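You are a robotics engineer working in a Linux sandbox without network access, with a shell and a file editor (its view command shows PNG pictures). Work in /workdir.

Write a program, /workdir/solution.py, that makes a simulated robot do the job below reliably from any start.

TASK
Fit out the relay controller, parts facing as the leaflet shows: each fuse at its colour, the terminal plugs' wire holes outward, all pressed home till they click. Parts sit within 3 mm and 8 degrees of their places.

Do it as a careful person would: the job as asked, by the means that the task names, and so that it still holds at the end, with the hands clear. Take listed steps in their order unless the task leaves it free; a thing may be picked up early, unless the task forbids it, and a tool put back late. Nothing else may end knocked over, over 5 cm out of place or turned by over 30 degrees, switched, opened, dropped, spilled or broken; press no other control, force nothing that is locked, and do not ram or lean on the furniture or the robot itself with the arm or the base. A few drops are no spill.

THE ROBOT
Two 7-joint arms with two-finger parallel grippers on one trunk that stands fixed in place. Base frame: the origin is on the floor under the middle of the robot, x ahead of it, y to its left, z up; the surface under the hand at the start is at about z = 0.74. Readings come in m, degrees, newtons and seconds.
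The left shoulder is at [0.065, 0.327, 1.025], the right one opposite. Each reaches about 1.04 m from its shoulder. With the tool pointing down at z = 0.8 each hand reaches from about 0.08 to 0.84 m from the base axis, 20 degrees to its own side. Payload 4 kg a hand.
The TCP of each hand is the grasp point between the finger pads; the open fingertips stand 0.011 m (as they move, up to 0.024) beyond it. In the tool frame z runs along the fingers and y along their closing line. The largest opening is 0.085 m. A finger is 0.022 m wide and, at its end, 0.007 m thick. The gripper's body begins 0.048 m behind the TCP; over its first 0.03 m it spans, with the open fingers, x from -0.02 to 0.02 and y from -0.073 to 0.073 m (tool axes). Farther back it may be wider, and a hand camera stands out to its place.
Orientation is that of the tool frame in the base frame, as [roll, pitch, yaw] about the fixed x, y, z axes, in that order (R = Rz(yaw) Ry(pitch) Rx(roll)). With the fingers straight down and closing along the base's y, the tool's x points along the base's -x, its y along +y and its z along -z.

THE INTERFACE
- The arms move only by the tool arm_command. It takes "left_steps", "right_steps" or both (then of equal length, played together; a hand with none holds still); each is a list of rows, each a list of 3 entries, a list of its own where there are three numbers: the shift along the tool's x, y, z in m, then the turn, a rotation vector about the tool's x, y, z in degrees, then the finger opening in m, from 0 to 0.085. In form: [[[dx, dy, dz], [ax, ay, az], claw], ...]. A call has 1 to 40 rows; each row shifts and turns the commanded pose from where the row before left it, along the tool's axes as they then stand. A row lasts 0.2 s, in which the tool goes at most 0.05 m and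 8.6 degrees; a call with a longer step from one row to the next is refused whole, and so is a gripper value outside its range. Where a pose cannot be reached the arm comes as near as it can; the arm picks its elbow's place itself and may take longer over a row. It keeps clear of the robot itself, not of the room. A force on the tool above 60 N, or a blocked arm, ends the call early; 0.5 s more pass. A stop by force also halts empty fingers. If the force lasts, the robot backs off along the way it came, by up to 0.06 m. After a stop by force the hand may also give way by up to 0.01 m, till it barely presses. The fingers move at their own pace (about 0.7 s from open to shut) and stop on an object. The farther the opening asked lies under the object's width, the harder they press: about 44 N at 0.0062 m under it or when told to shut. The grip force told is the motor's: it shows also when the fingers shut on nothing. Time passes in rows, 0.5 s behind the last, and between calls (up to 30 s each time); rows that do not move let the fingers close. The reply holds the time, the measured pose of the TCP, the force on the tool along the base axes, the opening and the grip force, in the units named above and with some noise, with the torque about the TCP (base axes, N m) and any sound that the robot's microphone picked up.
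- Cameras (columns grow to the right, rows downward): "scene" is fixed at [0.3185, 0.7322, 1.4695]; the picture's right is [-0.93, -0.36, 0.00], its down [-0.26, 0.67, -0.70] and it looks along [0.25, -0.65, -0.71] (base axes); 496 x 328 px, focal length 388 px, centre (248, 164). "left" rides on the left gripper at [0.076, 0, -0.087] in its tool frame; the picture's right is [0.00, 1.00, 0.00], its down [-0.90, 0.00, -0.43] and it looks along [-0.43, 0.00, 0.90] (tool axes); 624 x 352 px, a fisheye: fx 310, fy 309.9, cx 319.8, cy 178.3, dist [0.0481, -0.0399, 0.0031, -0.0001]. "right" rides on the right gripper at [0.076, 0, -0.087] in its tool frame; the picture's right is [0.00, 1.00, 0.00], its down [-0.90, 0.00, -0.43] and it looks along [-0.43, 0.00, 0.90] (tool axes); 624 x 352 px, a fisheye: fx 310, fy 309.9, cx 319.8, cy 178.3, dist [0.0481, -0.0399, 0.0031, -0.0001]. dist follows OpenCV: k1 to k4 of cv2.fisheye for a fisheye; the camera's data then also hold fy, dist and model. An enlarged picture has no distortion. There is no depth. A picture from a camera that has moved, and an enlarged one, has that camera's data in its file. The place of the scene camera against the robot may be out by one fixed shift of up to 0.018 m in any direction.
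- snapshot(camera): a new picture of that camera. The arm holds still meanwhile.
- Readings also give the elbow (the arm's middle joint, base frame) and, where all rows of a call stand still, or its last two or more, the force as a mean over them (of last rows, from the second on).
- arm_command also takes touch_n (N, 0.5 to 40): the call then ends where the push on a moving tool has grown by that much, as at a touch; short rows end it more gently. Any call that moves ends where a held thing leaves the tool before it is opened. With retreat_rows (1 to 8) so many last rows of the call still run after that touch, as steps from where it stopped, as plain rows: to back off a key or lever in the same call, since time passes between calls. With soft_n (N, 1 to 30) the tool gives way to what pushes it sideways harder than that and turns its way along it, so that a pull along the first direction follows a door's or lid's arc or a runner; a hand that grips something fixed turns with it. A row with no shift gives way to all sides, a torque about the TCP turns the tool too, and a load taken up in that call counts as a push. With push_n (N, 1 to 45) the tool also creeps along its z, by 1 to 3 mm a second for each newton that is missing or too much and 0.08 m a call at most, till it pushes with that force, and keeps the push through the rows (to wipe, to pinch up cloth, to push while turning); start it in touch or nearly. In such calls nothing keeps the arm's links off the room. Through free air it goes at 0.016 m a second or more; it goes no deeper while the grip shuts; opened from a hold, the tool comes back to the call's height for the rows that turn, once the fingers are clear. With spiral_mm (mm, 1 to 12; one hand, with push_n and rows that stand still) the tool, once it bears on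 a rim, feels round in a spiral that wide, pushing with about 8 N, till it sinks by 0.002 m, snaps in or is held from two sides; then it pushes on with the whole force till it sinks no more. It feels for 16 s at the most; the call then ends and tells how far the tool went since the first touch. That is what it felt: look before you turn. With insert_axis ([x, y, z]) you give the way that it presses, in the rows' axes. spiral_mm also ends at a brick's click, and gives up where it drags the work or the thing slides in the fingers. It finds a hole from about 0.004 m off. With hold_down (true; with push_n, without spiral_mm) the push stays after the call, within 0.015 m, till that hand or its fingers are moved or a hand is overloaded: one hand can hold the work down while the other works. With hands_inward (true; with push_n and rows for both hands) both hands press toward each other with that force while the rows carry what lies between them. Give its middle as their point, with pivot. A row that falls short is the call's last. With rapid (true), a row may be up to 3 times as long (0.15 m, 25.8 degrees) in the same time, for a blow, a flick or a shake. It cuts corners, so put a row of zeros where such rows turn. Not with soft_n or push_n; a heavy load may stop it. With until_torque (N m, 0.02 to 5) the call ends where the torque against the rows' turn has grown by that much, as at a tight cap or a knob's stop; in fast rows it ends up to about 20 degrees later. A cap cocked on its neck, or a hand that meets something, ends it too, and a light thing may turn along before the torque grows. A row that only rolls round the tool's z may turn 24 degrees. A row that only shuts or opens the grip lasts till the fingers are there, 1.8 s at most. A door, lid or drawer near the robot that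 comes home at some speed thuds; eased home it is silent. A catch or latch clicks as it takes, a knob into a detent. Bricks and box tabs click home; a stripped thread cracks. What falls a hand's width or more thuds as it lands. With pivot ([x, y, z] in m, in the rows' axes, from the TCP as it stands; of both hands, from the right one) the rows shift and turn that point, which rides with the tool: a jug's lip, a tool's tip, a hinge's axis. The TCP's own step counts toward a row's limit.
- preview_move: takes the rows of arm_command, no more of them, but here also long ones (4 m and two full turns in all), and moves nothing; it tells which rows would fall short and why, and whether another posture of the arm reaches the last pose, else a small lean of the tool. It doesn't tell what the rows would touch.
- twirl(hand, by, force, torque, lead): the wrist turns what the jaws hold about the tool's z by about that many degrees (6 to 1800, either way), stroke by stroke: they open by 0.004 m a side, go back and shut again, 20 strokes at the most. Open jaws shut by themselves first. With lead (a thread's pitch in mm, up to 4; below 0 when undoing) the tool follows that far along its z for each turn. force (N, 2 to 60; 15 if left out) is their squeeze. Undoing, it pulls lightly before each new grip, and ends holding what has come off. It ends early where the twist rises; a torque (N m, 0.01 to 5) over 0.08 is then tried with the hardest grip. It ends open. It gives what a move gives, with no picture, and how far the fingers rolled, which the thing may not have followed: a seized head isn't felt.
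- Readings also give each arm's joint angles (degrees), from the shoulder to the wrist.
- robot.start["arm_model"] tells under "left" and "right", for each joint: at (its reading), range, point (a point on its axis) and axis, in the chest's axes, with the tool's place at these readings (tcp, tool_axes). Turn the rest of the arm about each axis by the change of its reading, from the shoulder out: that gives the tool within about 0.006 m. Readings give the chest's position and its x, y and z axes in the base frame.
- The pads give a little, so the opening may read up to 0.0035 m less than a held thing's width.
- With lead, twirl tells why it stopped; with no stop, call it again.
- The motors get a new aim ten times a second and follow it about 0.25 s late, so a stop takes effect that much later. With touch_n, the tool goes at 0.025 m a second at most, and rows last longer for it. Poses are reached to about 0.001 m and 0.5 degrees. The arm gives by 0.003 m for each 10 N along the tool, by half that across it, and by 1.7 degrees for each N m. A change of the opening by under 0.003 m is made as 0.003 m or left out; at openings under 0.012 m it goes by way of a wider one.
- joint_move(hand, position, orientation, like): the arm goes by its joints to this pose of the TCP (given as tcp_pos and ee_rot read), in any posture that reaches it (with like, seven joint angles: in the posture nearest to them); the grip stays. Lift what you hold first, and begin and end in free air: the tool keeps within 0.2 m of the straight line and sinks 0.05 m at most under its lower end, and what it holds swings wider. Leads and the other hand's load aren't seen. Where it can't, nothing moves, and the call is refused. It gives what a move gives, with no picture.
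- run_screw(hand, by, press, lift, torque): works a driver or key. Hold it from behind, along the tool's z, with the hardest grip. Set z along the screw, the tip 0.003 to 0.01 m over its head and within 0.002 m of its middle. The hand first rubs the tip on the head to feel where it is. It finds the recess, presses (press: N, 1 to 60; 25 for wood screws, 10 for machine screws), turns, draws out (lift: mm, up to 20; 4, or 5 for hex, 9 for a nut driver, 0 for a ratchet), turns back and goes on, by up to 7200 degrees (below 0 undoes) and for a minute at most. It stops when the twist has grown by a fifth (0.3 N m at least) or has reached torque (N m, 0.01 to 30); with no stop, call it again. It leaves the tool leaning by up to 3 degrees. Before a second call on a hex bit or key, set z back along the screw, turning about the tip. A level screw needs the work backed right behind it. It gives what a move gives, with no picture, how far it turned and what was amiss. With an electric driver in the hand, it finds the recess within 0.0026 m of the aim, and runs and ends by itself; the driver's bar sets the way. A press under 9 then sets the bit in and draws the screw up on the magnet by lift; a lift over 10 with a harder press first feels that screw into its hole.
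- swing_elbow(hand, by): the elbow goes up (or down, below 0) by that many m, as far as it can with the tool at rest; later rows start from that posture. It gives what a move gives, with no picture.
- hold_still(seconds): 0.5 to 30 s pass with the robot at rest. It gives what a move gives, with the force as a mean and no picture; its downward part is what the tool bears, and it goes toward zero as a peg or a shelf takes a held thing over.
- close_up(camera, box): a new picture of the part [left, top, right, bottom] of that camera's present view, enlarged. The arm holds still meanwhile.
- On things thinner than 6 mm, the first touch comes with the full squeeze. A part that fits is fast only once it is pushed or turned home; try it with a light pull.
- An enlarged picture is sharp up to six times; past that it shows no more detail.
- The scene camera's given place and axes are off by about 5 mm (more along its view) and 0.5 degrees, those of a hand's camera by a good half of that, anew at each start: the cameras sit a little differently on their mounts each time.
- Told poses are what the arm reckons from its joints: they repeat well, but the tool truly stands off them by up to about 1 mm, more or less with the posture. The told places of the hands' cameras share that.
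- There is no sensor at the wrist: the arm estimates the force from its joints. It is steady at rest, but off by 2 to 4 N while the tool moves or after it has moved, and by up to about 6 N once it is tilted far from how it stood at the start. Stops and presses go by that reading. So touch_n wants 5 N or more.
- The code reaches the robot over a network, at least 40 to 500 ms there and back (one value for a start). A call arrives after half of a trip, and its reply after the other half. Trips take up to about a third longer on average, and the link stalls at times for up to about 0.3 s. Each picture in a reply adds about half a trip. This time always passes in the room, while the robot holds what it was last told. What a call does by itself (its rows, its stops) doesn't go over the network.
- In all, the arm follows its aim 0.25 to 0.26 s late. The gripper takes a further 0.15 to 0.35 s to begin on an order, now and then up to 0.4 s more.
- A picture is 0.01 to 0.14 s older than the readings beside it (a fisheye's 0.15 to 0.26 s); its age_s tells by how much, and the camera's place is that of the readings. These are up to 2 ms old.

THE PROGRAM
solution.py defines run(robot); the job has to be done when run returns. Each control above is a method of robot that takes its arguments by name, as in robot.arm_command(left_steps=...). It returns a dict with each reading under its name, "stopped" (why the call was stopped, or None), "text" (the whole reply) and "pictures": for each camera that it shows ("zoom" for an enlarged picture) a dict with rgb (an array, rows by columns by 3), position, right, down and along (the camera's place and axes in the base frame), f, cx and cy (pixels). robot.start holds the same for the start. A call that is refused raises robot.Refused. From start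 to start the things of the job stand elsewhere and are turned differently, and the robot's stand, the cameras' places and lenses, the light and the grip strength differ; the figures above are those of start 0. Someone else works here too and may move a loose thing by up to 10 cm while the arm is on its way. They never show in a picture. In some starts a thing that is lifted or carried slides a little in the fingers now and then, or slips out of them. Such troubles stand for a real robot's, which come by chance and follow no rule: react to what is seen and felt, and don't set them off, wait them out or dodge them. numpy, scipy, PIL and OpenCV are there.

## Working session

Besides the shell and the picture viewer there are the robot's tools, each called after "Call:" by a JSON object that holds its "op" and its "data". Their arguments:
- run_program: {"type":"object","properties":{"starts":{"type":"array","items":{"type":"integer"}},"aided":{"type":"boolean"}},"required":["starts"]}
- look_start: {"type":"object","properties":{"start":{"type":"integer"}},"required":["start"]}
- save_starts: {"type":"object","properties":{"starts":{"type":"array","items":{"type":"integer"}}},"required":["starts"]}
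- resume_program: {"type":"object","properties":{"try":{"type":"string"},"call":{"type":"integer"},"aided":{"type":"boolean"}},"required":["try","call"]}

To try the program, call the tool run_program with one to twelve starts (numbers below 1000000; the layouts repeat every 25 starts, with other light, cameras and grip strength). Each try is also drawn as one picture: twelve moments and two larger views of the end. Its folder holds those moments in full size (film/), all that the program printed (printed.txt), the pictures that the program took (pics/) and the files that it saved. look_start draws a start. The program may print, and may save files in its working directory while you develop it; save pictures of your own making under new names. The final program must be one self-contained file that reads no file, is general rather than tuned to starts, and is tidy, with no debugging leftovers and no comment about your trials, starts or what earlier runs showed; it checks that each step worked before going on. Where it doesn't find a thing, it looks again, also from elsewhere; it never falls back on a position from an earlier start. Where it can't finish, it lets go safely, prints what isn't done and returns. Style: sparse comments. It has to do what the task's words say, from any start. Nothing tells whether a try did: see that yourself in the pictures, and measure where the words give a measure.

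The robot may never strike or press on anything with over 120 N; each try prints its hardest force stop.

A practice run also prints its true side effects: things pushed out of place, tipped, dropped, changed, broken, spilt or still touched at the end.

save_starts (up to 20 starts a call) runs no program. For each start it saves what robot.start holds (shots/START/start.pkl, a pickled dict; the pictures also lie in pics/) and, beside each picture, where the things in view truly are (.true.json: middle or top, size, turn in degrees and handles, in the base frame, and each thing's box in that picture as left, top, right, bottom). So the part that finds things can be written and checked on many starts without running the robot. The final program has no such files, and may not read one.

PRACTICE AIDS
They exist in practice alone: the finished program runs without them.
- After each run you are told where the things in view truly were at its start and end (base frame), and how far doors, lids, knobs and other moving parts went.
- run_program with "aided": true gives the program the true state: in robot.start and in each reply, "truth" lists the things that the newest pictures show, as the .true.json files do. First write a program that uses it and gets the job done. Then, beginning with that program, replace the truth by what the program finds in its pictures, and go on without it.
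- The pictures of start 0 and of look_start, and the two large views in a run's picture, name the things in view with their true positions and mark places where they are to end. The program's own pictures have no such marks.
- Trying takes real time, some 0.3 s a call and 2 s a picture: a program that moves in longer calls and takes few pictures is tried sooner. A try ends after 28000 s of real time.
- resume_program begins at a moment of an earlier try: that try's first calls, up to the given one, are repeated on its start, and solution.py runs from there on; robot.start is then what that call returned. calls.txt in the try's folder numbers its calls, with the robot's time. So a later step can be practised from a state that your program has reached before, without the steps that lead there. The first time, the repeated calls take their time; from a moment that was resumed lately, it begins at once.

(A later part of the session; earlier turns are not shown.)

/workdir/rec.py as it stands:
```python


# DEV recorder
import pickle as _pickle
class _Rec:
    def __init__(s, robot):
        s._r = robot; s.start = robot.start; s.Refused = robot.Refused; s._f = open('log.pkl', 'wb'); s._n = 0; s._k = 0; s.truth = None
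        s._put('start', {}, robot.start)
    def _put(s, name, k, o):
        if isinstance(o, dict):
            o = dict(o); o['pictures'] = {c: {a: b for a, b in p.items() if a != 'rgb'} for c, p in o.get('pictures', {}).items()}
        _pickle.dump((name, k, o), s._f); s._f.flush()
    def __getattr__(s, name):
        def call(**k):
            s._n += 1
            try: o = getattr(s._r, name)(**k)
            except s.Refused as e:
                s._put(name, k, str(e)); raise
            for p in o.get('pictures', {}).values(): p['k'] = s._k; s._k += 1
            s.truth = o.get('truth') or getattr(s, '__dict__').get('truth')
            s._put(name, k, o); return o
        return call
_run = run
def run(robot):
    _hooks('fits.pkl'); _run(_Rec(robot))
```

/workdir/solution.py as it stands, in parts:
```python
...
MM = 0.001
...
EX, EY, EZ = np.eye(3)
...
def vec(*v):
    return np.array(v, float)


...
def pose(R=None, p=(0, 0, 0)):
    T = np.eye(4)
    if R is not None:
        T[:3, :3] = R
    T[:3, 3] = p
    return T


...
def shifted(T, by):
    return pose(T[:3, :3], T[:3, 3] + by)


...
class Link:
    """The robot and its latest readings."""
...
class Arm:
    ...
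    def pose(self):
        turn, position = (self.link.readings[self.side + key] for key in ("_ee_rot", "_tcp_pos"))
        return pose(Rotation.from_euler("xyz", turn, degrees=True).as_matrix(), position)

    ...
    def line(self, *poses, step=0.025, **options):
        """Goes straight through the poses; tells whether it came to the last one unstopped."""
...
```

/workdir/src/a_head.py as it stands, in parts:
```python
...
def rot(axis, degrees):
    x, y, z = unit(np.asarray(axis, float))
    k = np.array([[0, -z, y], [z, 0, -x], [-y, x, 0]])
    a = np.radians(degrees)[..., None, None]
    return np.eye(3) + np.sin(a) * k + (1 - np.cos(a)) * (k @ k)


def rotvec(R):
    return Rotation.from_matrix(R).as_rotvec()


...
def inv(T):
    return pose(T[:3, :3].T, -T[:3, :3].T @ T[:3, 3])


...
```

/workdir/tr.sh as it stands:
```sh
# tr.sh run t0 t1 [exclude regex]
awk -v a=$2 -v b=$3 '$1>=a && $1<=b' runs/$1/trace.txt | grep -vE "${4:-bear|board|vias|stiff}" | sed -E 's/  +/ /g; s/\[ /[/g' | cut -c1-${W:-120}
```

```bash
cd /workdir && for r in "1 131 152" "1 242 260" "1 528 556" "10 477 495" "10 677 700" "3 165 183" "3 880 896" "6 376 400" "6 498 525" "6 570 600" "6 719 760" "6 972 1000" "6 1236 1262"; do set -- $r; echo "-- $1"; W=75 bash tr.sh 021_start$1 $2 $3 "board|vias|stiff|locate|held|press|->|search|down|found|gone" | sed -E 's/^ *[0-9.]+ //; s/bear ([0-9.]+) \[[^ ]+ [^ ]+ ([^]]+)\] \[[^ ]+ [^ ]+ ([^]]+)\]/b\1:\2@\3/' | tr '\n' ' ' | cut -c1-700; echo; done
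```

```text
-- 1
b5:-1. @2.7 b11:-1.7@7.4 peck [-0.58 0.2 -1.61] 1.0 0.7 b12.5:-1.2@8.6 b12.5:-2. @10.  started 2.0 err [-0.1 -0.5 0. ] tilt 1/1 yaw 90/90.0 

-- 1
b5:-1.1@1.4 b11:-2.3@7.3 peck [-1.5 -0.49 -1.32] 1.1 1.2 b12.5:-1.5@8.5 b12.5:-2.4@8.6 started 2.4 err [-0.5 -0.5 0.2] tilt 0/1 yaw -90/90.0 

-- 1
b5:-0.5@4.9 b11:-1.3@9.6 peck [0.24 -0.67 -2.65] 0.5 0.8 b12.5:-2.1@10.2 b12.5:-2.5@11.6 started 2.5 err [-0.2 0.2 -0.4] tilt 1/2 yaw -90/90.0 

-- 10
b5:-1. @6.1 b11:-1.7@9.9 peck [0.13 -0.02 -2.44] 1.0 0.7 b12.5:-1.6@11.6 b12.5:-2. @12.8 started 2.0 err [0.8 0. -0.9] tilt 1/1 yaw 90/90.0 

-- 10
b5:-0.2@4.8 b11:-0.9@9.6 peck [0.26 -0.25 -3.15] 0.2 0.7 b12.5:-1.8@9.4 b12.5:-2. @10.4 started 2.0 err [-1.9 -1.4 -2.1] tilt 0/5 yaw 90/-90.0 

-- 3
b5:-0.4@5.8 b11:-1.1@10.3 peck [-0.5 -0.1 -2.15] 0.4 0.7 b12.5:-1.8@10.7 b12.5:-2. @11.4 started 2.0 err [0. 0.3 -0.5] tilt 1/1 yaw -90/90.0 

-- 3
b5:-0.5@5.7 b11:-1.1@9.1 peck [-0.11 -0.27 -1.87] 0.5 0.6 b12.5:-0.9@10.7 b12.5:-1.9@11.5 started 1.9 err [0.4 -0.1 -0.4] tilt 1/2 yaw 90/90.0 

-- 6
b5:-0.7@4.5 b11:-0.9@7.9 peck [0.12 0.18 -2.15] 0.7 0.2 b5:-0.9@3.5 b11:-1.5@8.7 peck [-2.48 0.36 -3.45] 0.9 0.6 b12.5:-0.9@10.2 b12.5:-0.9@10.3 TROUBLE Trouble the blue fuse does not sink 

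-- 6
TROUBLE Trouble the hand did not get there 

-- 6
b5:0. @7.5 b11:-0.2@11.5 peck [-0.58 0.18 -0.2 ] 0.0 0.2 b5:-0.5@5.3 b11:-0.9@10.  peck [1.12 -0.01 -0.7 ] 0.5 0.4 b5:-0.5@6.3 b11:-1.3@10.5 peck [-1.27 -0.53 -2. ] 0.5 0.8 b12.5:-1.2@12.1 b12.5:-1.3@12.4 started 1.3 err [0.1 -0.7 -0.9] tilt 0/3 yaw -90/-90.0 

-- 6
b5:-0.6@4.5 b11:-0.9@8.5 peck [0.06 0.22 -1.78] 0.6 0.3 b5:-0.2@4.9 b11:-0.3@8.6 peck [-1.04 0.92 -1.88] 0.2 0.1 b5:-0.5@4.8 b11:-1.6@7.7 peck [-1.14 -0.28 -2.38] 0.5 1.1 b12.5:-1.5@10.2 b12.5:-1.5@10.2 started 1.5 err [0.1 -0.6 -0.8] tilt 0/6 yaw 90/90.0 

-- 6
b5:-0.5@5.5 b11:-1. @11.  peck [-0.01 -0.34 -2.01] 0.5 0.5 b12.5:-1.2@9.6 b12.5:-1.3@10.9 started 1.3 err [1. -0.5 -0.4] tilt 1/1 yaw 90/90.0 

-- 6
b5:-0.5@5.  b11:-1.3@8.7 peck [0.21 -0.17 -2.67] 0.5 0.8 b12.5:-1.4@9.7 b12.5:-1.6@10.1 started 1.6 err [1.6 -0.9 -0.5] tilt 1/3 yaw 90/90.0 
```

```bash
cd /workdir && cat > xb.py <<'EOF'
def trace(*w): pass
def bare(robot,side,claw=0.0):
    link=Link(robot); arm=Arm.__new__(Arm); arm.link=link; arm.side=side; arm.claw=claw; arm.held=None; arm.bearing=False; arm.aim=arm.pose
    arm.kin=type('K',(),{'shoulder':vec(0.065,0.327*(1 if side=='left' else -1),1.025)})
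    def tr(name):
        r=link('close_up',camera=side,box=[200,100,440,340]); t=[t for t in r['truth'] if name in t['name'] and 'holder' not in t['name']]
        return t and (t[0]['centre'],t[0]['yaw'],t[0]['tilt'])
    return link,arm,tr
EOF
cat > x3.py <<'EOF'
def run(robot):
    link,arm,tr=bare(robot,'right'); T0=arm.pose
    def show(w): print(w,((arm.pose[:3,3]-T0[:3,3])/MM).round(1),link.readings['right_force'],round(arm.opening*1000,1),tr('control'))
    for name,d in (('+x',EX),('+y',EY),('-y',-EY),('up',EZ)):
        for f in (10,20):
            ok=arm.line(shifted(arm.pose,0.012*d),step=2*MM,touch_n=f); show((name,f,ok))
            if ok: break
    arm.line(shifted(arm.pose,0.03*EZ),step=2*MM,touch_n=32); show('up32')
EOF
cat > xm.sh <<'EOF'
cd /workdir && cat src/[a-j]*.py xb.py $1 > solution.py && python3 -m py_compile solution.py
EOF
bash xm.sh x3.py; grep -nE "^[0-9]+ (43[3-9]|57[0-6])\." runs/021_start3/calls.txt | head -5;  W=10 python3 lg.py 021_start6 372 384 | cut -c1-150
```

```text
210:210 433.8 s arm_command
211:211 434.9 s hold_still
212:212 435.0 s close_up
213:213 436.4 s arm_command
214:214 438.6 s arm_command
226 374.5 joint_ l  p[ 631.8 -113.5  863.5] r[179.9  19.9 179.5] F[ 1.7 -1.4  0.4] w18.9
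228 375.6 close_ l  264_zoom.png
229 377.7 arm_co l  n4 c0 p[ 631.2 -113.7  802.6] r[179.9  19.9 179.5] F[ 1.8 -0.7  2.7] w18.9
231 378.8 close_ l  267_zoom.png
232 380.3 arm_co l  n1 c0 p[ 631.3 -113.2  794. ] r[179.9  19.9 179.5] F[ 2.2 -1.6  1.2] w18.9
233 382.8 arm_co l {'touch_n': 6} n13 c0 p[ 631.7 -113.8  789.3] r[-179.9   20.2  179.7] F[ 2.2 -0.3  2.7] w18.9 ST stopped in
234 384.0 arm_co l  n3 c0 p[ 631.5 -113.1  788.6] r[-179.6   20.6  179.7] F[ 3.3 -2.   4.5] w18.9
```

Call:
{"op": "resume_program", "data": {"try": "021_start10", "call": 58, "aided": true}}

```text
start 10: the program ran to its end; ended at 143 s after 18 calls; force stops 0; side effects: relay brain is still touched; picture: runs/022_start10/film.png
truly, at the start (base frame, m): red fuse middle [0.628, 0.152, 0.742], turned -142.0 degrees; blue fuse middle [0.58, 0.277, 0.754], turned -90.0 degrees; yellow fuse middle [0.438, 0.026, 0.742], turned 167.0 degrees; green fuse middle [0.58, 0.229, 0.754], turned -90.0 degrees; green terminal plug middle [0.617, 0.343, 0.746], turned -148.0 degrees; green terminal plug middle [0.444, 0.287, 0.746], turned -26.0 degrees; green terminal plug middle [0.383, 0.077, 0.746], turned -85.0 degrees; green terminal plug middle [0.454, 0.098, 0.746], turned 149.0 degrees; blue display module middle [0.431, -0.341, 0.749], turned 129.0 degrees; purple control module middle [0.641, -0.02, 0.754], turned -168.0 degrees; red radio module middle [0.635, -0.45, 0.754], turned 76.0 degrees; white knob middle [0.418, -0.113, 0.748], turned 139.0 degrees; orange relay middle [0.777, 0.308, 0.75], turned 113.0 degrees; orange relay middle [0.665, 0.229, 0.765], turned -90.0 degrees; orange relay middle [0.77, 0.176, 0.75], turned 4.0 degrees; orange relay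 middle [0.713, 0.133, 0.75], turned -108.0 degrees
truly, at the end (base frame, m): red fuse middle [0.628, 0.152, 0.742], turned -142.0 degrees; blue fuse middle [0.58, 0.277, 0.754], turned -90.0 degrees; yellow fuse middle [0.438, 0.026, 0.742], turned 167.0 degrees; green fuse middle [0.58, 0.229, 0.754], turned -90.0 degrees; green terminal plug middle [0.617, 0.343, 0.746], turned -148.0 degrees; green terminal plug middle [0.444, 0.287, 0.746], turned -26.0 degrees; green terminal plug middle [0.383, 0.077, 0.746], turned -85.0 degrees; green terminal plug middle [0.454, 0.098, 0.746], turned 149.0 degrees; blue display module middle [0.431, -0.341, 0.749], turned 129.0 degrees; purple control module middle [0.641, -0.02, 0.754], turned -168.0 degrees; red radio module middle [0.635, -0.45, 0.754], turned 76.0 degrees; white knob middle [0.418, -0.113, 0.748], turned 139.0 degrees; orange relay middle [0.777, 0.308, 0.75], turned 113.0 degrees; orange relay middle [0.665, 0.229, 0.765], turned -90.0 degrees; orange relay middle [0.77, 0.176, 0.75], turned 4.0 degrees; orange relay middle [0.713, 0.133, 0.75], turned -108.0 degrees
('+x', 10, False) [0.1 0.1 0. ] [-0.4, 1.5, 1.3] 28.0 ([0.641, -0.02, 0.754], -168.0, 1)
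('+x', 20, False) [0.2 0.1 0.1] [0.2, 3.8, 0.4] 28.0 ([0.641, -0.02, 0.754], -168.0, 1)
('+y', 10, False) [0.2 0.1 0. ] [-0.5, -0.8, 1.2] 28.0 ([0.641, -0.02, 0.754], -168.0, 1)
('+y', 20, False) [ 0.3  0.4 -0.1] [-5.6, -13.7, 3.9] 28.0 ([0.641, -0.02, 0.754], -168.0, 1)
('-y', 10, False) [ 0.2  0.3 -0.1] [-0.5, -0.5, 0.5] 28.0 ([0.641, -0.02, 0.754], -167.0, 1)
('-y', 20, False) [ 0.  -0.1 -0.1] [3.7, 15.5, -0.4] 28.0 ([0.641, -0.02, 0.754], -167.0, 1)
('up', 10, False) [-0.1 -0.1 -0.1] [1.0, 3.0, 0.1] 28.0 ([0.641, -0.02, 0.754], -168.0, 1)
('up', 20, False) [ 0.  -0.2 -0.1] [-1.1, 2.1, 0.4] 28.0 ([0.641, -0.02, 0.754], -168.0, 1)
up32 [ 0.1 -0.1  0.1] [0.3, 2.2, 0.2] 28.0 ([0.641, -0.02, 0.754], -168.0, 1)
```

```bash
cd /workdir && cat > x3.py <<'EOF'
def run(robot):
    link,arm,tr=bare(robot,'right'); T0=arm.pose
    def show(w): print(w,((arm.pose[:3,3]-T0[:3,3])/MM).round(1),np.degrees(rotvec(T0[:3,:3].T@arm.pose[:3,:3])).round(1),link.readings['right_force'],link.readings['right_ft_torque'],round(arm.opening*1000,1),tr('control'))
    P=pose(T0[:3,:3],(0.641,-0.02,0.754))
    for name,ax,a in (('z',EZ,6),('z',EZ,-6),('x',EX,5),('x',EX,-5),('y',EY,10),('y',EY,-10)):
        arm.bearing=True; arm.line(P@pose(rot(ax,a))@inv(P)@T0,step=2*MM); show((name,a))
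    arm.bearing=True; arm.line(T0); show('back')
    for h in (0.02,0.03):
        arm.bearing=True; arm.line(shifted(T0,h*EZ),step=2*MM); show(('up',h))
EOF
bash xm.sh x3.py
```

```text
(no output)
```

Call:
{"op": "resume_program", "data": {"try": "021_start10", "call": 58, "aided": true}}

```text
start 10: the program ran to its end; ended at 135 s after 18 calls; force stops 0; side effects: relay brain is still touched; picture: runs/023_start10/film.png
truly, at the start (base frame, m): red fuse middle [0.628, 0.152, 0.742], turned -142.0 degrees; blue fuse middle [0.58, 0.277, 0.754], turned -90.0 degrees; yellow fuse middle [0.438, 0.026, 0.742], turned 167.0 degrees; green fuse middle [0.58, 0.229, 0.754], turned -90.0 degrees; green terminal plug middle [0.617, 0.343, 0.746], turned -148.0 degrees; green terminal plug middle [0.444, 0.287, 0.746], turned -26.0 degrees; green terminal plug middle [0.383, 0.077, 0.746], turned -85.0 degrees; green terminal plug middle [0.454, 0.098, 0.746], turned 149.0 degrees; blue display module middle [0.431, -0.341, 0.749], turned 129.0 degrees; purple control module middle [0.641, -0.02, 0.754], turned -168.0 degrees; red radio module middle [0.635, -0.45, 0.754], turned 76.0 degrees; white knob middle [0.418, -0.113, 0.748], turned 139.0 degrees; orange relay middle [0.777, 0.308, 0.75], turned 113.0 degrees; orange relay middle [0.665, 0.229, 0.765], turned -90.0 degrees; orange relay middle [0.77, 0.176, 0.75], turned 4.0 degrees; orange relay middle [0.713, 0.133, 0.75], turned -108.0 degrees
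truly, at the end (base frame, m): red fuse middle [0.628, 0.152, 0.742], turned -142.0 degrees; blue fuse middle [0.58, 0.277, 0.754], turned -90.0 degrees; yellow fuse middle [0.438, 0.026, 0.742], turned 167.0 degrees; green fuse middle [0.58, 0.229, 0.754], turned -90.0 degrees; green terminal plug middle [0.617, 0.343, 0.746], turned -148.0 degrees; green terminal plug middle [0.444, 0.287, 0.746], turned -26.0 degrees; green terminal plug middle [0.383, 0.077, 0.746], turned -85.0 degrees; green terminal plug middle [0.454, 0.098, 0.746], turned 149.0 degrees; blue display module middle [0.431, -0.341, 0.749], turned 129.0 degrees; purple control module middle [0.641, -0.02, 0.754], turned -168.0 degrees; red radio module middle [0.635, -0.45, 0.754], turned 76.0 degrees; white knob middle [0.418, -0.113, 0.748], turned 139.0 degrees; orange relay middle [0.777, 0.308, 0.75], turned 113.0 degrees; orange relay middle [0.665, 0.229, 0.765], turned -90.0 degrees; orange relay middle [0.77, 0.176, 0.75], turned 4.0 degrees; orange relay middle [0.713, 0.133, 0.75], turned -108.0 degrees
('z', 6) [-0.4 -0.2 -0.1] [ 0.4 -0.1  3.4] [-0.5, 2.5, -0.1] [-0.29, 0.16, 1.41] 29.1 ([0.641, -0.02, 0.754], -168.0, 1)
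('z', -6) [ 0.6 -0.1  0. ] [-0.   0.  -3.2] [-1.2, 1.3, 0.0] [0.16, 0.11, -1.51] 29.1 ([0.641, -0.02, 0.754], -168.0, 1)
('x', 5) [ 1.2 -1.5  0.7] [4.3 0.6 0.1] [3.0, 2.7, -0.7] [-0.82, -0.17, -0.11] 28.0 ([0.641, -0.02, 0.754], -168.0, 1)
('x', -5) [ 0.7  1.6 -0.1] [-3.8  0.4 -0.1] [2.6, 0.3, 0.6] [0.42, -0.21, 0.3] 28.0 ([0.641, -0.02, 0.754], -168.0, 1)
('y', 10) [-2.4 -0.3 -0.8] [-0.3  9.9 -0.1] [3.7, 1.5, -0.4] [-0.08, 0.08, -0.09] 28.0 ([0.641, -0.02, 0.754], -168.0, 1)
('y', -10) [3.8 0.9 1. ] [ 0.2 -9.3  0. ] [1.0, 1.8, 3.3] [-0.42, -0.61, 0.07] 28.0 ([0.641, -0.02, 0.754], -168.0, 1)
back [0.6 0.1 0.2] [ 0.1 -0.3  0.2] [5.5, 1.7, 0.3] [0.0, 0.39, 0.02] 28.0 ([0.641, -0.02, 0.754], -168.0, 1)
('up', 0.02) [0.6 0.  0.3] [ 0.2 -0.4  0.1] [12.9, 7.1, -16.8] [-0.02, -0.27, -0.09] 28.0 ([0.641, -0.02, 0.754], -168.0, 1)
('up', 0.03) [0.7 0.  0.4] [ 0.1 -0.7  0.2] [19.1, 10.6, -20.4] [0.29, -0.4, -0.07] 28.0 ([0.641, -0.02, 0.754], -168.0, 1)
```

```bash
cd /workdir && ls && wc -l src/*.py && cat mk.sh xm.sh && ls runs | tail -20
```

```text
__pycache__
a.txt
ab.sh
b.txt
board_fit.pkl
board_fit2.pkl
board_fit3.pkl
board_fit4.pkl
body.py
calib.pkl
cat.py
colours.pkl
dev2.py
devlib.py
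dl.py
fin.py
fit_board.py
fit_board2.py
fit_board3.py
fit_board4.py
fit_fing.py
fit_parts.py
fit_racks.py
fitm.py
found_a.pkl
found_b.pkl
furn_a.pkl
furn_b.pkl
gs.py
hooks.py
hs.py
lg.py
lst.py
mk.sh
mont.py
old_vision.py
ortho.py
parts_fit.pkl
pics
rec.py
replay.py
runs
sh.py
shots
solution.py
src
src_v1
st0.pkl
st0.py
start0
t1.py
t10.py
t11.py
t12.py
t13.py
t14.py
t15.py
t16.py
t17.py
t18.py
t2.py
t3.py
t4.py
t5.py
t6.py
t7.py
t8.py
t9.py
t_kin.py
t_kin2.py
t_orth.py
tr.sh
v
x1.py
x2.py
x3.py
xb.py
xm.sh
  113 src/a_head.py
  105 src/b_kin.py
  144 src/c_shapes.py
  123 src/d_things.py
  151 src/e_pictures.py
   43 src/f_hand.py
  114 src/g_find.py
  254 src/h_parts.py
  202 src/i_plan.py
  247 src/j_arm.py
  508 src/k_job.py
 2004 total
cd /workdir && cat src/*.py hooks.py rec.py > solution.py && python3 -m py_compile solution.py && wc -l solution.py
cd /workdir && cat src/[a-j]*.py xb.py $1 > solution.py && python3 -m py_compile solution.py
012_start44
012_start45
012_start46
012_start47
012_start48
013_start1
013_start3
014_start1
015_start1
016_start3
017_start1
018_start3
019_start3
020_start3
021_start1
021_start10
021_start3
021_start6
022_start10
023_start10
```

```bash
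cd /workdir && cat src/k_job.py
```

```text
# ---------------------------------------------------------------- the job

def trace(*words):  #DEV
    print(f"{JOB.link.readings['time']:6.1f}", *(np.round(w, 2) if isinstance(w, (float, np.ndarray)) else w for w in words), flush=True, file=open("trace.txt", "a"))  #DEV
def truth(name, T):  #DEV
    c = apply(T, PARTS[name].shape.middle)  #DEV
    things = [t for t in getattr(JOB.link.robot, "truth", None) or [] if all(w in t["name"] for w in name.split()) and "holder" not in t["name"]]  #DEV
    if not things: return ""  #DEV
    t = min(things, key=lambda t: np.linalg.norm(t["centre"] - c))  #DEV
    return f"err {np.round((c - t['centre']) / MM, 1)} tilt {tilt_of(T):.0f}/{t['tilt']} yaw {heading(T[:3, 0]):.0f}/{t['yaw']}"  #DEV
class Thing:
    """A part or a piece of furniture; a part may have been placed by a hand, or started into a socket."""

    def __init__(self, name, T, shape=None):
        self.name, self.T, self.kind = name, T, PARTS.get(name)
        self.shape = shape or self.kind.shape
        self.placed, self.started, self.tries = False, None, 0

    @property
    def middle(self):
        return apply(self.T, self.shape.middle)


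class Place:
    def __init__(self, name, T):
        self.name, self.T, self.filled = name, T, False


def hover(tool):
    return shifted(tool, 0.03 * EZ - 0.04 * tool[:3, 2])


class Job:
    # Hand, y, and the stops along x with the hand's lean.
    SWEEP = (("left", 0.25, ((0.36, 0), (0.55, 0), (0.69, 15))), ("right", -0.44, ((0.36, 0), (0.55, 0), (0.69, 15))),
             ("right", -0.08, ((0.69, 15), (0.55, 0), (0.36, 0))))
    SECOND_SWEEP = (("right", -0.26, ((0.3, 0), (0.45, 0), (0.62, 0), (0.7, 25))), ("right", -0.55, ((0.7, 25), (0.47, 0))),
                    ("left", 0.48, ((0.33, 0), (0.52, 0), (0.7, 25))), ("left", 0.1, ((0.7, 25), (0.62, 0), (0.45, 0), (0.3, 0))))

    def __init__(self, robot):
        self.link = Link(robot)
        self.arms = [Arm(self.link, side) for side in HANDS]
        self.arms[0].other, self.arms[1].other = self.arms[::-1]
        self.board, self.furniture, self.loose, self.places = None, [], [], []
        self.failures = []

    def things(self, *but):
        fitted = [Thing(place.name, self.board.T @ place.T) for place in self.places if place.filled]
        return [thing for thing in self.furniture + fitted + self.loose if thing not in but]

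    def solids(self, *but):
        return [(thing.T, thing.shape) for thing in self.things(*but)]

    def missing(self):
        names = [place.name for place in self.places if not place.filled]
        for part in self.loose:
            names.remove(part.name)
        return names

    def use(self, arm):
        arm.other.park()
        self.arm = arm
        return arm

    # ------------------------------------------------------------ looking

    def look_down(self, side, x, y, lean):
        arm = self.use(self.arms[HANDS.index(side)])
        arm.open_wide()
        arm.go(pose(downward(0, lean), (x, y, TABLE + 0.26)))

    def overlook(self, x, y):
        side = self.arm.side if y * self.arm.kin.side > -0.1 else self.arm.other.side
        self.look_down(side, np.clip(x, 0.3, 0.69), y, np.clip((x - 0.6) * 150, 0, 25))

    def sweep(self, columns):
        views = []
        for side, y, stops in columns:
            for x, lean in stops:
                with suppress(Trouble):
                    self.look_down(side, x, y, lean)
                    views += self.arm.tiles()
        return views

    def find_furniture(self, views):
        ground = ground_map(views, TABLE + BOARD_HEIGHT)
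        board = find_board(views, ground)
        if board is None:
            return False
        foot = find_leaflet(views, board)
        taken = [(board, BOARD), *([] if foot is None else [(foot, LEAFLET_FOOT)])]
        self.board = Thing("board", board, BOARD)
        self.furniture = [self.board, *(Thing("rack", *rack) for rack in find_racks(views, ground, taken))]
        if foot is not None:
            self.furniture.append(Thing("leaflet", foot @ LEAFLET_SLOPE, LEAFLET))
            for arm in self.arms:
                arm.leaflet = KDTree(apply(foot @ LEAFLET_SLOPE, LEAFLET.skin(8 * MM)[0]))
        self.places = self.places or [Place(*place) for place in places(read_labels(views, board))]
        return True

    def update(self, views):
        """Forgets the loose parts that the views show to be gone, and looks for the missing ones."""
        sights = [Sight(view, self.solids(*self.loose)) for view in views]
        for part in list(self.loose):
            screens = screens_of(near(self.solids(part), part.middle, 0.06))
            fits = [sight.colour_fit(part.kind, aligned(part.T, part.shape, sight.view), screens)
                    for sight in sights if sight.view.shows(sight.view.project(part.middle), 40)]
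            if max(fits, default=0) < -0.15:
                trace("gone", part.name, part.middle, max(fits))  #DEV
                self.loose.remove(part)
        for sight in sights:
            sight.learn([(part.T, part.shape) for part in self.loose])
        found = find_parts(sights, self.missing())
        for name, T in found: trace("   found", name, apply(T, PARTS[name].shape.middle), truth(name, T))  #DEV
        self.loose += [Thing(name, T) for name, T in found]

    def survey(self):
        """Finds everything afresh; looks from more places if something stays unseen."""
        self.loose, views = [], []
        for columns in (self.SWEEP, self.SECOND_SWEEP):
            views += self.sweep(columns)
            if self.find_furniture(views):
                self.update(views)
                trace("SURVEY", len(self.furniture), len(self.loose), "missing", self.missing())  #DEV
                if not self.missing():
                    return

    def search(self, points, bearable):
        """Looks about the points, then everywhere, till no more than that many parts are missing."""
        for x, y, _ in points:
            for ahead in (0.02, -0.08):
                with suppress(Trouble):
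                    self.overlook(x + ahead, y)
                    self.update(self.arm.tiles())
                trace("search", self.missing())  #DEV
                if len(self.missing()) <= bearable:
                    return
        self.survey()

    def sight(self, part, field):
        """Looks at the part, and corrects the places of the things about it."""
        things = self.things(part)
        sight = Sight(self.arm.look(part.middle, field), [(thing.T, thing.shape) for thing in things])
        for thing, solid in zip(things, sight.solids):
            if near([solid], part.middle, field / 3):
                thing.T = solid[0]
        return sight

    def locate(self, part, sights):
        kind = part.kind
        guesses = [(0, part.T, bool((kind.rests @ part.T[2, :3]).max() > 0.999)), *sights[0].guesses(kind, part.middle)]
        score, T = fit_part(kind, guesses, sights, part.T if part.placed else None)
        trace(" locate", score, *kind.apart(T, part.T) * vec(1000, 1), truth(part.name, T))  #DEV
        if score < 0.95:
            others = [(s, P) for s, _, P in candidates(sights[:1], [part.name]) if s > max(score, 0.9)]
            score, T = max(others, key=lambda other: other[0], default=(score, T))
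            trace(" locate again", score, truth(part.name, T))  #DEV
        if score < 0.75:
            self.loose.remove(part)
            raise Trouble(f"the {part.name} is not where it was")
        T = min((T @ S for S in kind.turns), key=lambda P: gap(P, part.T)[1])
        part.T = plug_facing(T, sights) if kind.keyed else T

    def shown_on_board(self, part):
        """Whether a look shows the part standing where it should on the board."""
        on_board = inv(self.board.T) @ part.T
        sight = self.sight(part, 0.1)
        part.T = self.board.T @ on_board
        screens = screens_of(near(sight.solids, part.middle, 0.06))
        colours, edges = sight.colour_fit(part.kind, part.T, screens), Edges(part.shape, part.T, sight.view, 1.5 * MM, screens)
        trace(" shown", colours, edges.match(), edges.weight.mean() if len(edges.weight) else 0, truth(part.name, part.T))  #DEV
        return colours > -0.35

    def refit_board(self, views, part):
        """Corrects the board's pose by views over the held part, the widest first."""
        for view in views:
            view.screens.append((view.tool @ self.arm.held, part.shape.boxes))
        parts = [(thing.T, thing.shape) for thing in self.things(part, *self.furniture)]
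        screens = screens_of(near(parts, self.board.middle, 0.15))
        T = refine(BOARD, self.board.T, views, level_at(TABLE + BOARD_HEIGHT, 0.05 * MM), (5, 3, 2, 1.2, 0.8, 0.6), screens)
        match = Edges(BOARD, T, views[0], 0.8 * MM, screens).match()
        trace(" board", match, (T[:3, 3] - self.board.T[:3, 3]) / MM, T[2, 3] / MM, heading(T[:3, 0]))  #DEV
        for view in views:
            view.screens.pop()
        if match < 0.2:
            raise BoardMoved("the board is not where it was")
        self.board.T = T

    def check_hold(self, part, view):
        """Corrects the held part's pose by the view; tells how far it was off."""
        before = self.arm.held
        score, held = fit_held(part.kind, before, Sight(view, self.solids(part)))
        trace(" held", score, (apply(held, part.shape.middle) - apply(before, part.shape.middle)) / MM, np.degrees(rotvec(held[:3, :3] @ before[:3, :3].T))[1], truth(part.name, view.tool @ held))  #DEV
        if score < 0.4:
            raise Trouble(f"the {part.name} does not sit right in the fingers")
        self.arm.held = held
        return part.kind.apart(held, before)[0]

    # ------------------------------------------------------------ picking and putting down

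    def surcharge(self, part, stay):
        """What a hand in some direction costs extra: for a change of hand or of approach, and for having failed there."""
        present = self.arm.pose[:3, :3]

        def extra(arm, R):
            cost = 0.5 * (arm is not self.arm) + stay * 4 * (arm is not self.arm or angle(R.T @ present) > 16)
            return cost + sum(3 for who, T in self.failures if who is arm and angle(R.T @ T[:3, :3]) < 25
                              and np.linalg.norm(T[:3, 3] - part.middle) < 0.05)
        return extra

    def plan(self, part, place, stay=False):
        home = place and self.board.T @ place.T
        return plan(part.kind, part.T, home, self.solids(part), self.arms, self.surcharge(part, stay))

    def lookout(self, tool):
        """A pose well over the grip and to its side, clear of the leaflet."""
        arm, options = self.arm, []
        for up, aside, cost in ((0.065, 0.04, 0), (0.065, -0.04, 0), (0.065, 0, 2), (0.025, 0, 6)):
            T = shifted(hover(tool), up * EZ + aside * tool[:3, 1])
            if (q := arm.kin.solve(T, arm.joints, [hover(tool), tool])) is not None:
                options.append((cost + arm.kin.cost(T) - 300 * min(arm.clearances(q[None])[0, 1:].min(), 0), T))
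        if not options:
            raise Trouble("out of reach")
        return min(options, key=lambda option: option[0])[1]

    def approach(self, part, place):
        """Brings a hand over the part, looks twice and gives the move to make; None if this approach does not suit."""
        move = self.plan(part, place)
        if move is None:
            trace(part.name, "NO WAY", part.middle, f"tilt {tilt_of(part.T):.0f}")  #DEV
            part.tries += 1
            self.overlook(part.middle[0] - 0.02 * (part.tries % 5), part.middle[1])
            self.locate(part, [self.sight(part, 0.14)])
            return None
        arm, tool = self.use(move.arm), part.T @ move.grip
        trace(part.name, "->", "seat" if move.goal.seat else f"table {tilt_of(move.goal.T):.0f}", arm.side, part.middle, f"tilt {tilt_of(part.T):.0f} lean {lean_of(tool):.0f}>{lean_of(move.goal.T @ move.grip):.0f} w {move.width / MM:.0f} cost {move.cost:.1f}")  #DEV
        self.failures.append((arm, tool))
        arm.open_wide()
        arm.go(lookout := self.lookout(tool), [hover(tool), tool])
        self.failures.pop()
        sights = []
        for field in (0.2, 0.11):
            if sights:
                arm.slide(shifted(hover(tool), max(lookout[2, 3] - hover(tool)[2, 3] - 0.01, 0) * EZ), hover(tool))
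            sights.insert(0, self.sight(part, field))
            self.locate(part, sights)
            move = self.plan(part, place, stay=True)
            if move is None or move.arm is not arm or not close(tool, part.T @ move.grip, 0.03, 25):
                trace(" other plan", move and gap(tool, part.T @ move.grip))  #DEV
                return None
            tool = part.T @ move.grip
        return move

    def grasp(self, part, move):
        """Comes down from the hover and shuts the fingers on the part; gives the opening they had."""
        arm, tool, tips = self.arm, part.T @ move.grip, part.T @ move.tips
        fits = [s for s in SLACKS if room(tips[:3, :3], tips[:3, 3], np.zeros(1), move.width, s, move.source.cloud)[0] > -1e-4]
        opening = opening_for(move.width, max(fits, default=SLACKS[-1]))
        self.failures.append((arm, tool))
        arm.grip(opening)
        arm.line(hover(tool))
        if not arm.feel(tool, 8, 2 * MM, 5 * MM):
            trace(" short", (arm.pose[:3, 3] - tool[:3, 3]) / MM)  #DEV
            raise Trouble("the fingers met something on the way")
        arm.grip(0)
        trace(" gripped", arm.opening / MM, "of", move.width / MM, (arm.pose[:3, 3] - tool[:3, 3]) / MM, vec(*self.link.readings[arm.side + "_force"]), self.link.readings[arm.side + "_finger_force"])  #DEV
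        if not (3 * MM if move.rough else max(move.width - 3.5 * MM, 3 * MM)) < arm.opening < move.width + 2.5 * MM:
            arm.grip(opening)
            raise Trouble(f"the fingers did not close on the {part.name}")
        self.failures.pop()
        held = inv(arm.pose) @ part.T
        held = pose(toward(held[:3, :3] @ move.grip[:3, 1], EY)) @ held
        held[1, 3] -= apply(held, move.grip[:3, 3])[1]
        arm.held = held

    def comes_away(self):
        arm = self.arm
        return arm.feel(shifted(arm.pose, 0.014 * EZ), 12, 3 * MM, 3 * MM)

    def let_go(self):
        arm = self.arm
        arm.relax()
        arm.grip(arm.opening + 6 * MM)
        arm.line(hover(arm.pose), step=0.012)

    def pick(self, part, move):
        self.grasp(part, move)
        tool = self.arm.pose
        if not self.comes_away():
            self.arm.line(tool, step=3 * MM)
            self.let_go()
            self.failures.append((self.arm, tool))
            raise Trouble(f"the {part.name} does not come away")
        self.arm.slide(shifted(tool, 0.095 * EZ))

    def put_down(self, part, T, known):
        """Lowers the part by touch to that pose; 'known' tells whether the pads have fixed how it sits in them."""
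        arm = self.arm
        arm.go(shifted(T @ inv(arm.held), 0.095 * EZ), [T @ inv(arm.held)])
        if known:
            self.check_hold(part, arm.look(apply(arm.pose @ arm.held, part.shape.middle), 0.09))
        tool = T @ inv(arm.held)
        arm.slide(shifted(tool, 0.05 * EZ))
        arm.feel(shifted(tool, -0.012 * EZ), 6, 0.0135)
        trace(" down", (arm.pose[:3, 3] - tool[:3, 3]) / MM)  #DEV
        if arm.pose[2, 3] - tool[2, 3] > (6 if known else 15) * MM:
            raise Trouble("something lies in the way")
        part.T, part.placed = T, known
        self.let_go()

    def set_aside(self, part):
        """Puts the held part on a bare spot, the same way up; at worst, down where it is."""
        arm, solids = self.arm, self.solids(part)
        now = arm.pose @ arm.held
        poses = [stance.T for stance in table_stances(part.kind, [now[2, :3]], free_spots(solids, now[:3, 3], 3), solids)]
        for T in sorted(poses, key=lambda T: arm.strain(T @ inv(arm.held)) + gap(T, now)[1] / 90)[:6]:
            if arm.held is not None:
                with suppress(Trouble):
                    arm.rise()
                    self.put_down(part, T, False)
                    return
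        if arm.held is not None:
            arm.feel(shifted(arm.pose, -0.3 * EZ), 7, 0)
            self.let_go()
        self.loose.remove(part)

    # ------------------------------------------------------------ fitting

    def feel_in(self, aim, doubt, weak):
        """Pecks about the aim on the socket's rim till the tenon sinks; gives the pose of that touch."""
        arm, clicks, across = self.arm, self.link.clicks, level(aim[:3, 1])
        steps = grid(np.arange(-24, 25), np.arange(-14, 15)) * 0.25 * MM
        spots = steps @ np.array([np.cross(across, EZ), across])
        belief = (1 + ((steps / (doubt, 0.7 * MM)) ** 2).sum(-1) / 4) ** -3
        rims, way_up = [], []
        for _ in range(14):
            spot = spots.reshape(-1, 3)[ndimage.uniform_filter(belief, 7).argmax()]
            arm.slide(*way_up, shifted(aim, spot + (max(rims, default=MM) + 2.5 * MM) * EZ), step=0.01)
            arm.line(shifted(aim, spot - 0.015 * EZ), step=1.5 * MM, touch_n=6)
            touch = arm.pose
            first = arm.bear(5, touch)
            sunk_more = arm.bear(11 if weak else 13, touch) - first
            off = arm.pose[:3, 3] - aim[:3, 3]
            trace("  peck", off @ np.array([np.cross(across, EZ), across, EZ]).T / MM, first / MM, sunk_more / MM)  #DEV
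            lower = not weak and off[2] < min(rims, default=-1.5 * MM) - 2 * MM
            if sunk_more > 0.5 * MM or lower or self.link.clicks > clicks:
                return shifted(touch, -first * EZ)
            belief *= 1 - 0.85 * np.exp(-(np.linalg.norm((spots - off)[..., :2], axis=-1) / MM) ** 4)
            rims.append(off[2])
            way_up = [shifted(arm.pose, 2.5 * MM * EZ)]
        raise Trouble("the part does not enter its socket")

    def insert(self, part, move, place):
        """Sets the held part into its socket, and pushes it home if the hold is firm enough."""
        arm, entry, clicks = self.arm, part.kind.entry, self.link.clicks
        on_board = inv(self.board.T) @ move.goal.T

        def tool(height):
            return shifted(self.board.T @ on_board @ inv(arm.held), height * EZ)
        arm.go(tool(0.08), [tool(0)])
        views, slid = [], 0
        for up, field in ((0.035, 0.18), (0.005, 0.12)):
            if views:
                arm.slide(tool(0.05), tool(entry + 0.012))
            views.append(arm.look(apply(self.board.T, on_board[:3, 3] + up * EZ), field))
            slid += self.check_hold(part, views[-1])
            self.refit_board(views, part)
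        touch = self.feel_in(tool(entry), min(0.8 * MM + slid / 4, 2 * MM), move.weak)
        if move.weak:
            sunk = [arm.bear(12.5, touch) for _ in range(2)][-1]
            if self.link.clicks == clicks:
                if sunk < 1.2 * MM:
                    raise Trouble(f"the {part.name} does not sink")
                arm.relax()
                arm.look(apply(arm.pose @ arm.held, part.shape.middle), 0.09)  #DEV
                trace(" started", sunk / MM, truth(part.name, arm.pose @ arm.held))  #DEV
                part.T, part.started = shifted(self.board.T @ on_board, 4 * MM * EZ), place
                self.let_go()
                return
        self.push_home(part, place, self.board.T @ on_board, touch, clicks)

    def press(self, part, place):
        """Takes a part that stands in its socket anew, squarely, and pushes it home."""
        part.started, clicks = None, self.link.clicks
        cloud = cloud_about(part.middle, self.solids(part))
        on_board = inv(self.board.T) @ shifted(part.T, -4 * MM * EZ)
        seat = Stance(part.kind, self.board.T @ on_board, cloud, True)
        move = best_move(Stance(part.kind, part.T, cloud, True), [(seat, 0)], self.arms, self.surcharge(part, False))
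        if move is None:
            raise Trouble(f"no way to press the {part.name}")
        arm, tool = self.use(move.arm), part.T @ move.grip
        trace(part.name, "press", arm.side, f"lean {lean_of(tool):.0f} w {move.width / MM:.0f} cost {move.cost:.1f}")  #DEV
        arm.open_wide()
        arm.go(shifted(hover(tool), 0.03 * EZ), [tool])
        arm.slide(hover(tool))
        if not self.shown_on_board(part):
            raise Trouble(f"the {part.name} does not stand in its socket")
        self.grasp(part, move)
        self.push_home(part, place, self.board.T @ on_board, arm.pose, clicks)

    def push_home(self, part, place, home, touch, clicks):
        """Pushes till the click; a part that does not click and is not fast is drawn out again."""
        arm = self.arm

        def height():
            return (arm.pose @ arm.held)[2, 3] - home[2, 3]
        for force in (20, 25, 30, 36):
            if self.link.clicks == clicks and height() > -4 * MM:
                arm.bear(force, touch)
        arm.relax()
        trace(" PUSHED", self.link.clicks - clicks, height() / MM)  #DEV
        if self.link.clicks == clicks:
            stand = arm.pose
            if self.comes_away():
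                raise Trouble(f"the {part.name} does not click")
            arm.line(stand, step=3 * MM)
            if height() > 2 * MM:
                part.T, part.started = shifted(home, 4 * MM * EZ), place
                self.let_go()
                return
        part.T = home
        self.let_go()
        if not self.shown_on_board(part):
            raise Trouble(f"the {part.name} does not show in its socket")
        trace(" HOME", part.name)  #DEV
        place.filled = True
        self.loose.remove(part)

    # ------------------------------------------------------------ the whole

    def carry(self, part, place):
        """Makes one move with the part toward its place, or with no place aside."""
        if part.started:
            self.press(part, place)
        elif move := self.approach(part, place):
            self.pick(part, move)
            if move.goal.seat:
                self.insert(part, move, place)
            else:
                self.put_down(part, move.goal.T, not move.rough)

    def attempt(self, part, place):
        part.tries += 1
        missing, origin = len(self.missing()), part.middle
        try:
            self.carry(part, place)
            self.arm.rise()
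            return
        except (Trouble, ValueError) as trouble:
            trace("TROUBLE", type(trouble).__name__, trouble)  #DEV
            if isinstance(trouble, ValueError): import traceback; trace(traceback.format_exc())  #DEV
            cause, scene = type(trouble), self.arm.pose[:3, 3]
        with suppress(Trouble):
            if cause is Slipped:
                self.loose.remove(part)
            elif self.arm.held is not None:
                self.set_aside(part)
            self.arm.rise()
        if cause is BoardMoved:
            self.survey()
        else:
            self.search([part.middle] if part in self.loose else [scene, origin], missing)

    def astray(self, part):
        return not part.started and near([(self.board.T, BOARD)], part.middle, 0.01) and part.middle[2] > TABLE + BOARD_HEIGHT

    def fill(self, place):
        for _ in range(9):
            mine = [part for part in self.loose if part.name == place.name and part.started in (None, place) and part.tries < 8]
            if place.filled or not mine:
                return
            part = min(mine, key=lambda p: (not p.started, p.tries // 4, not p.placed, -round(p.T[2, 2]), p.middle[0]))
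            strays = [other for other in self.loose if other is not part and self.astray(other) and other.tries < 4]
            self.attempt(*((strays[0], None) if strays and not part.started else (part, place)))

    def undone(self):
        return [place.name for place in self.places if not place.filled] if self.places else ["all parts (no board found)"]

    def work(self):
        for _ in range(3):
            self.survey()
            for place in self.places:
                self.fill(place)
            if not self.undone():
                return

    def withdraw(self):
        with suppress(Trouble):
            if self.arm.held is not None:
                self.arm.feel(shifted(self.arm.pose, -0.3 * EZ), 7, 0)
                self.let_go()
        for arm in (self.arm, self.arm.other):
            with suppress(Trouble):
                arm.park()


def run(robot):
    global JOB  #DEV
    job = Job(robot)
    JOB = job  #DEV
    try:
        job.work()
    finally:
        job.withdraw()
        print("Not fitted: " + ", ".join(job.undone()) if job.undone() else "All parts are fitted.")
```

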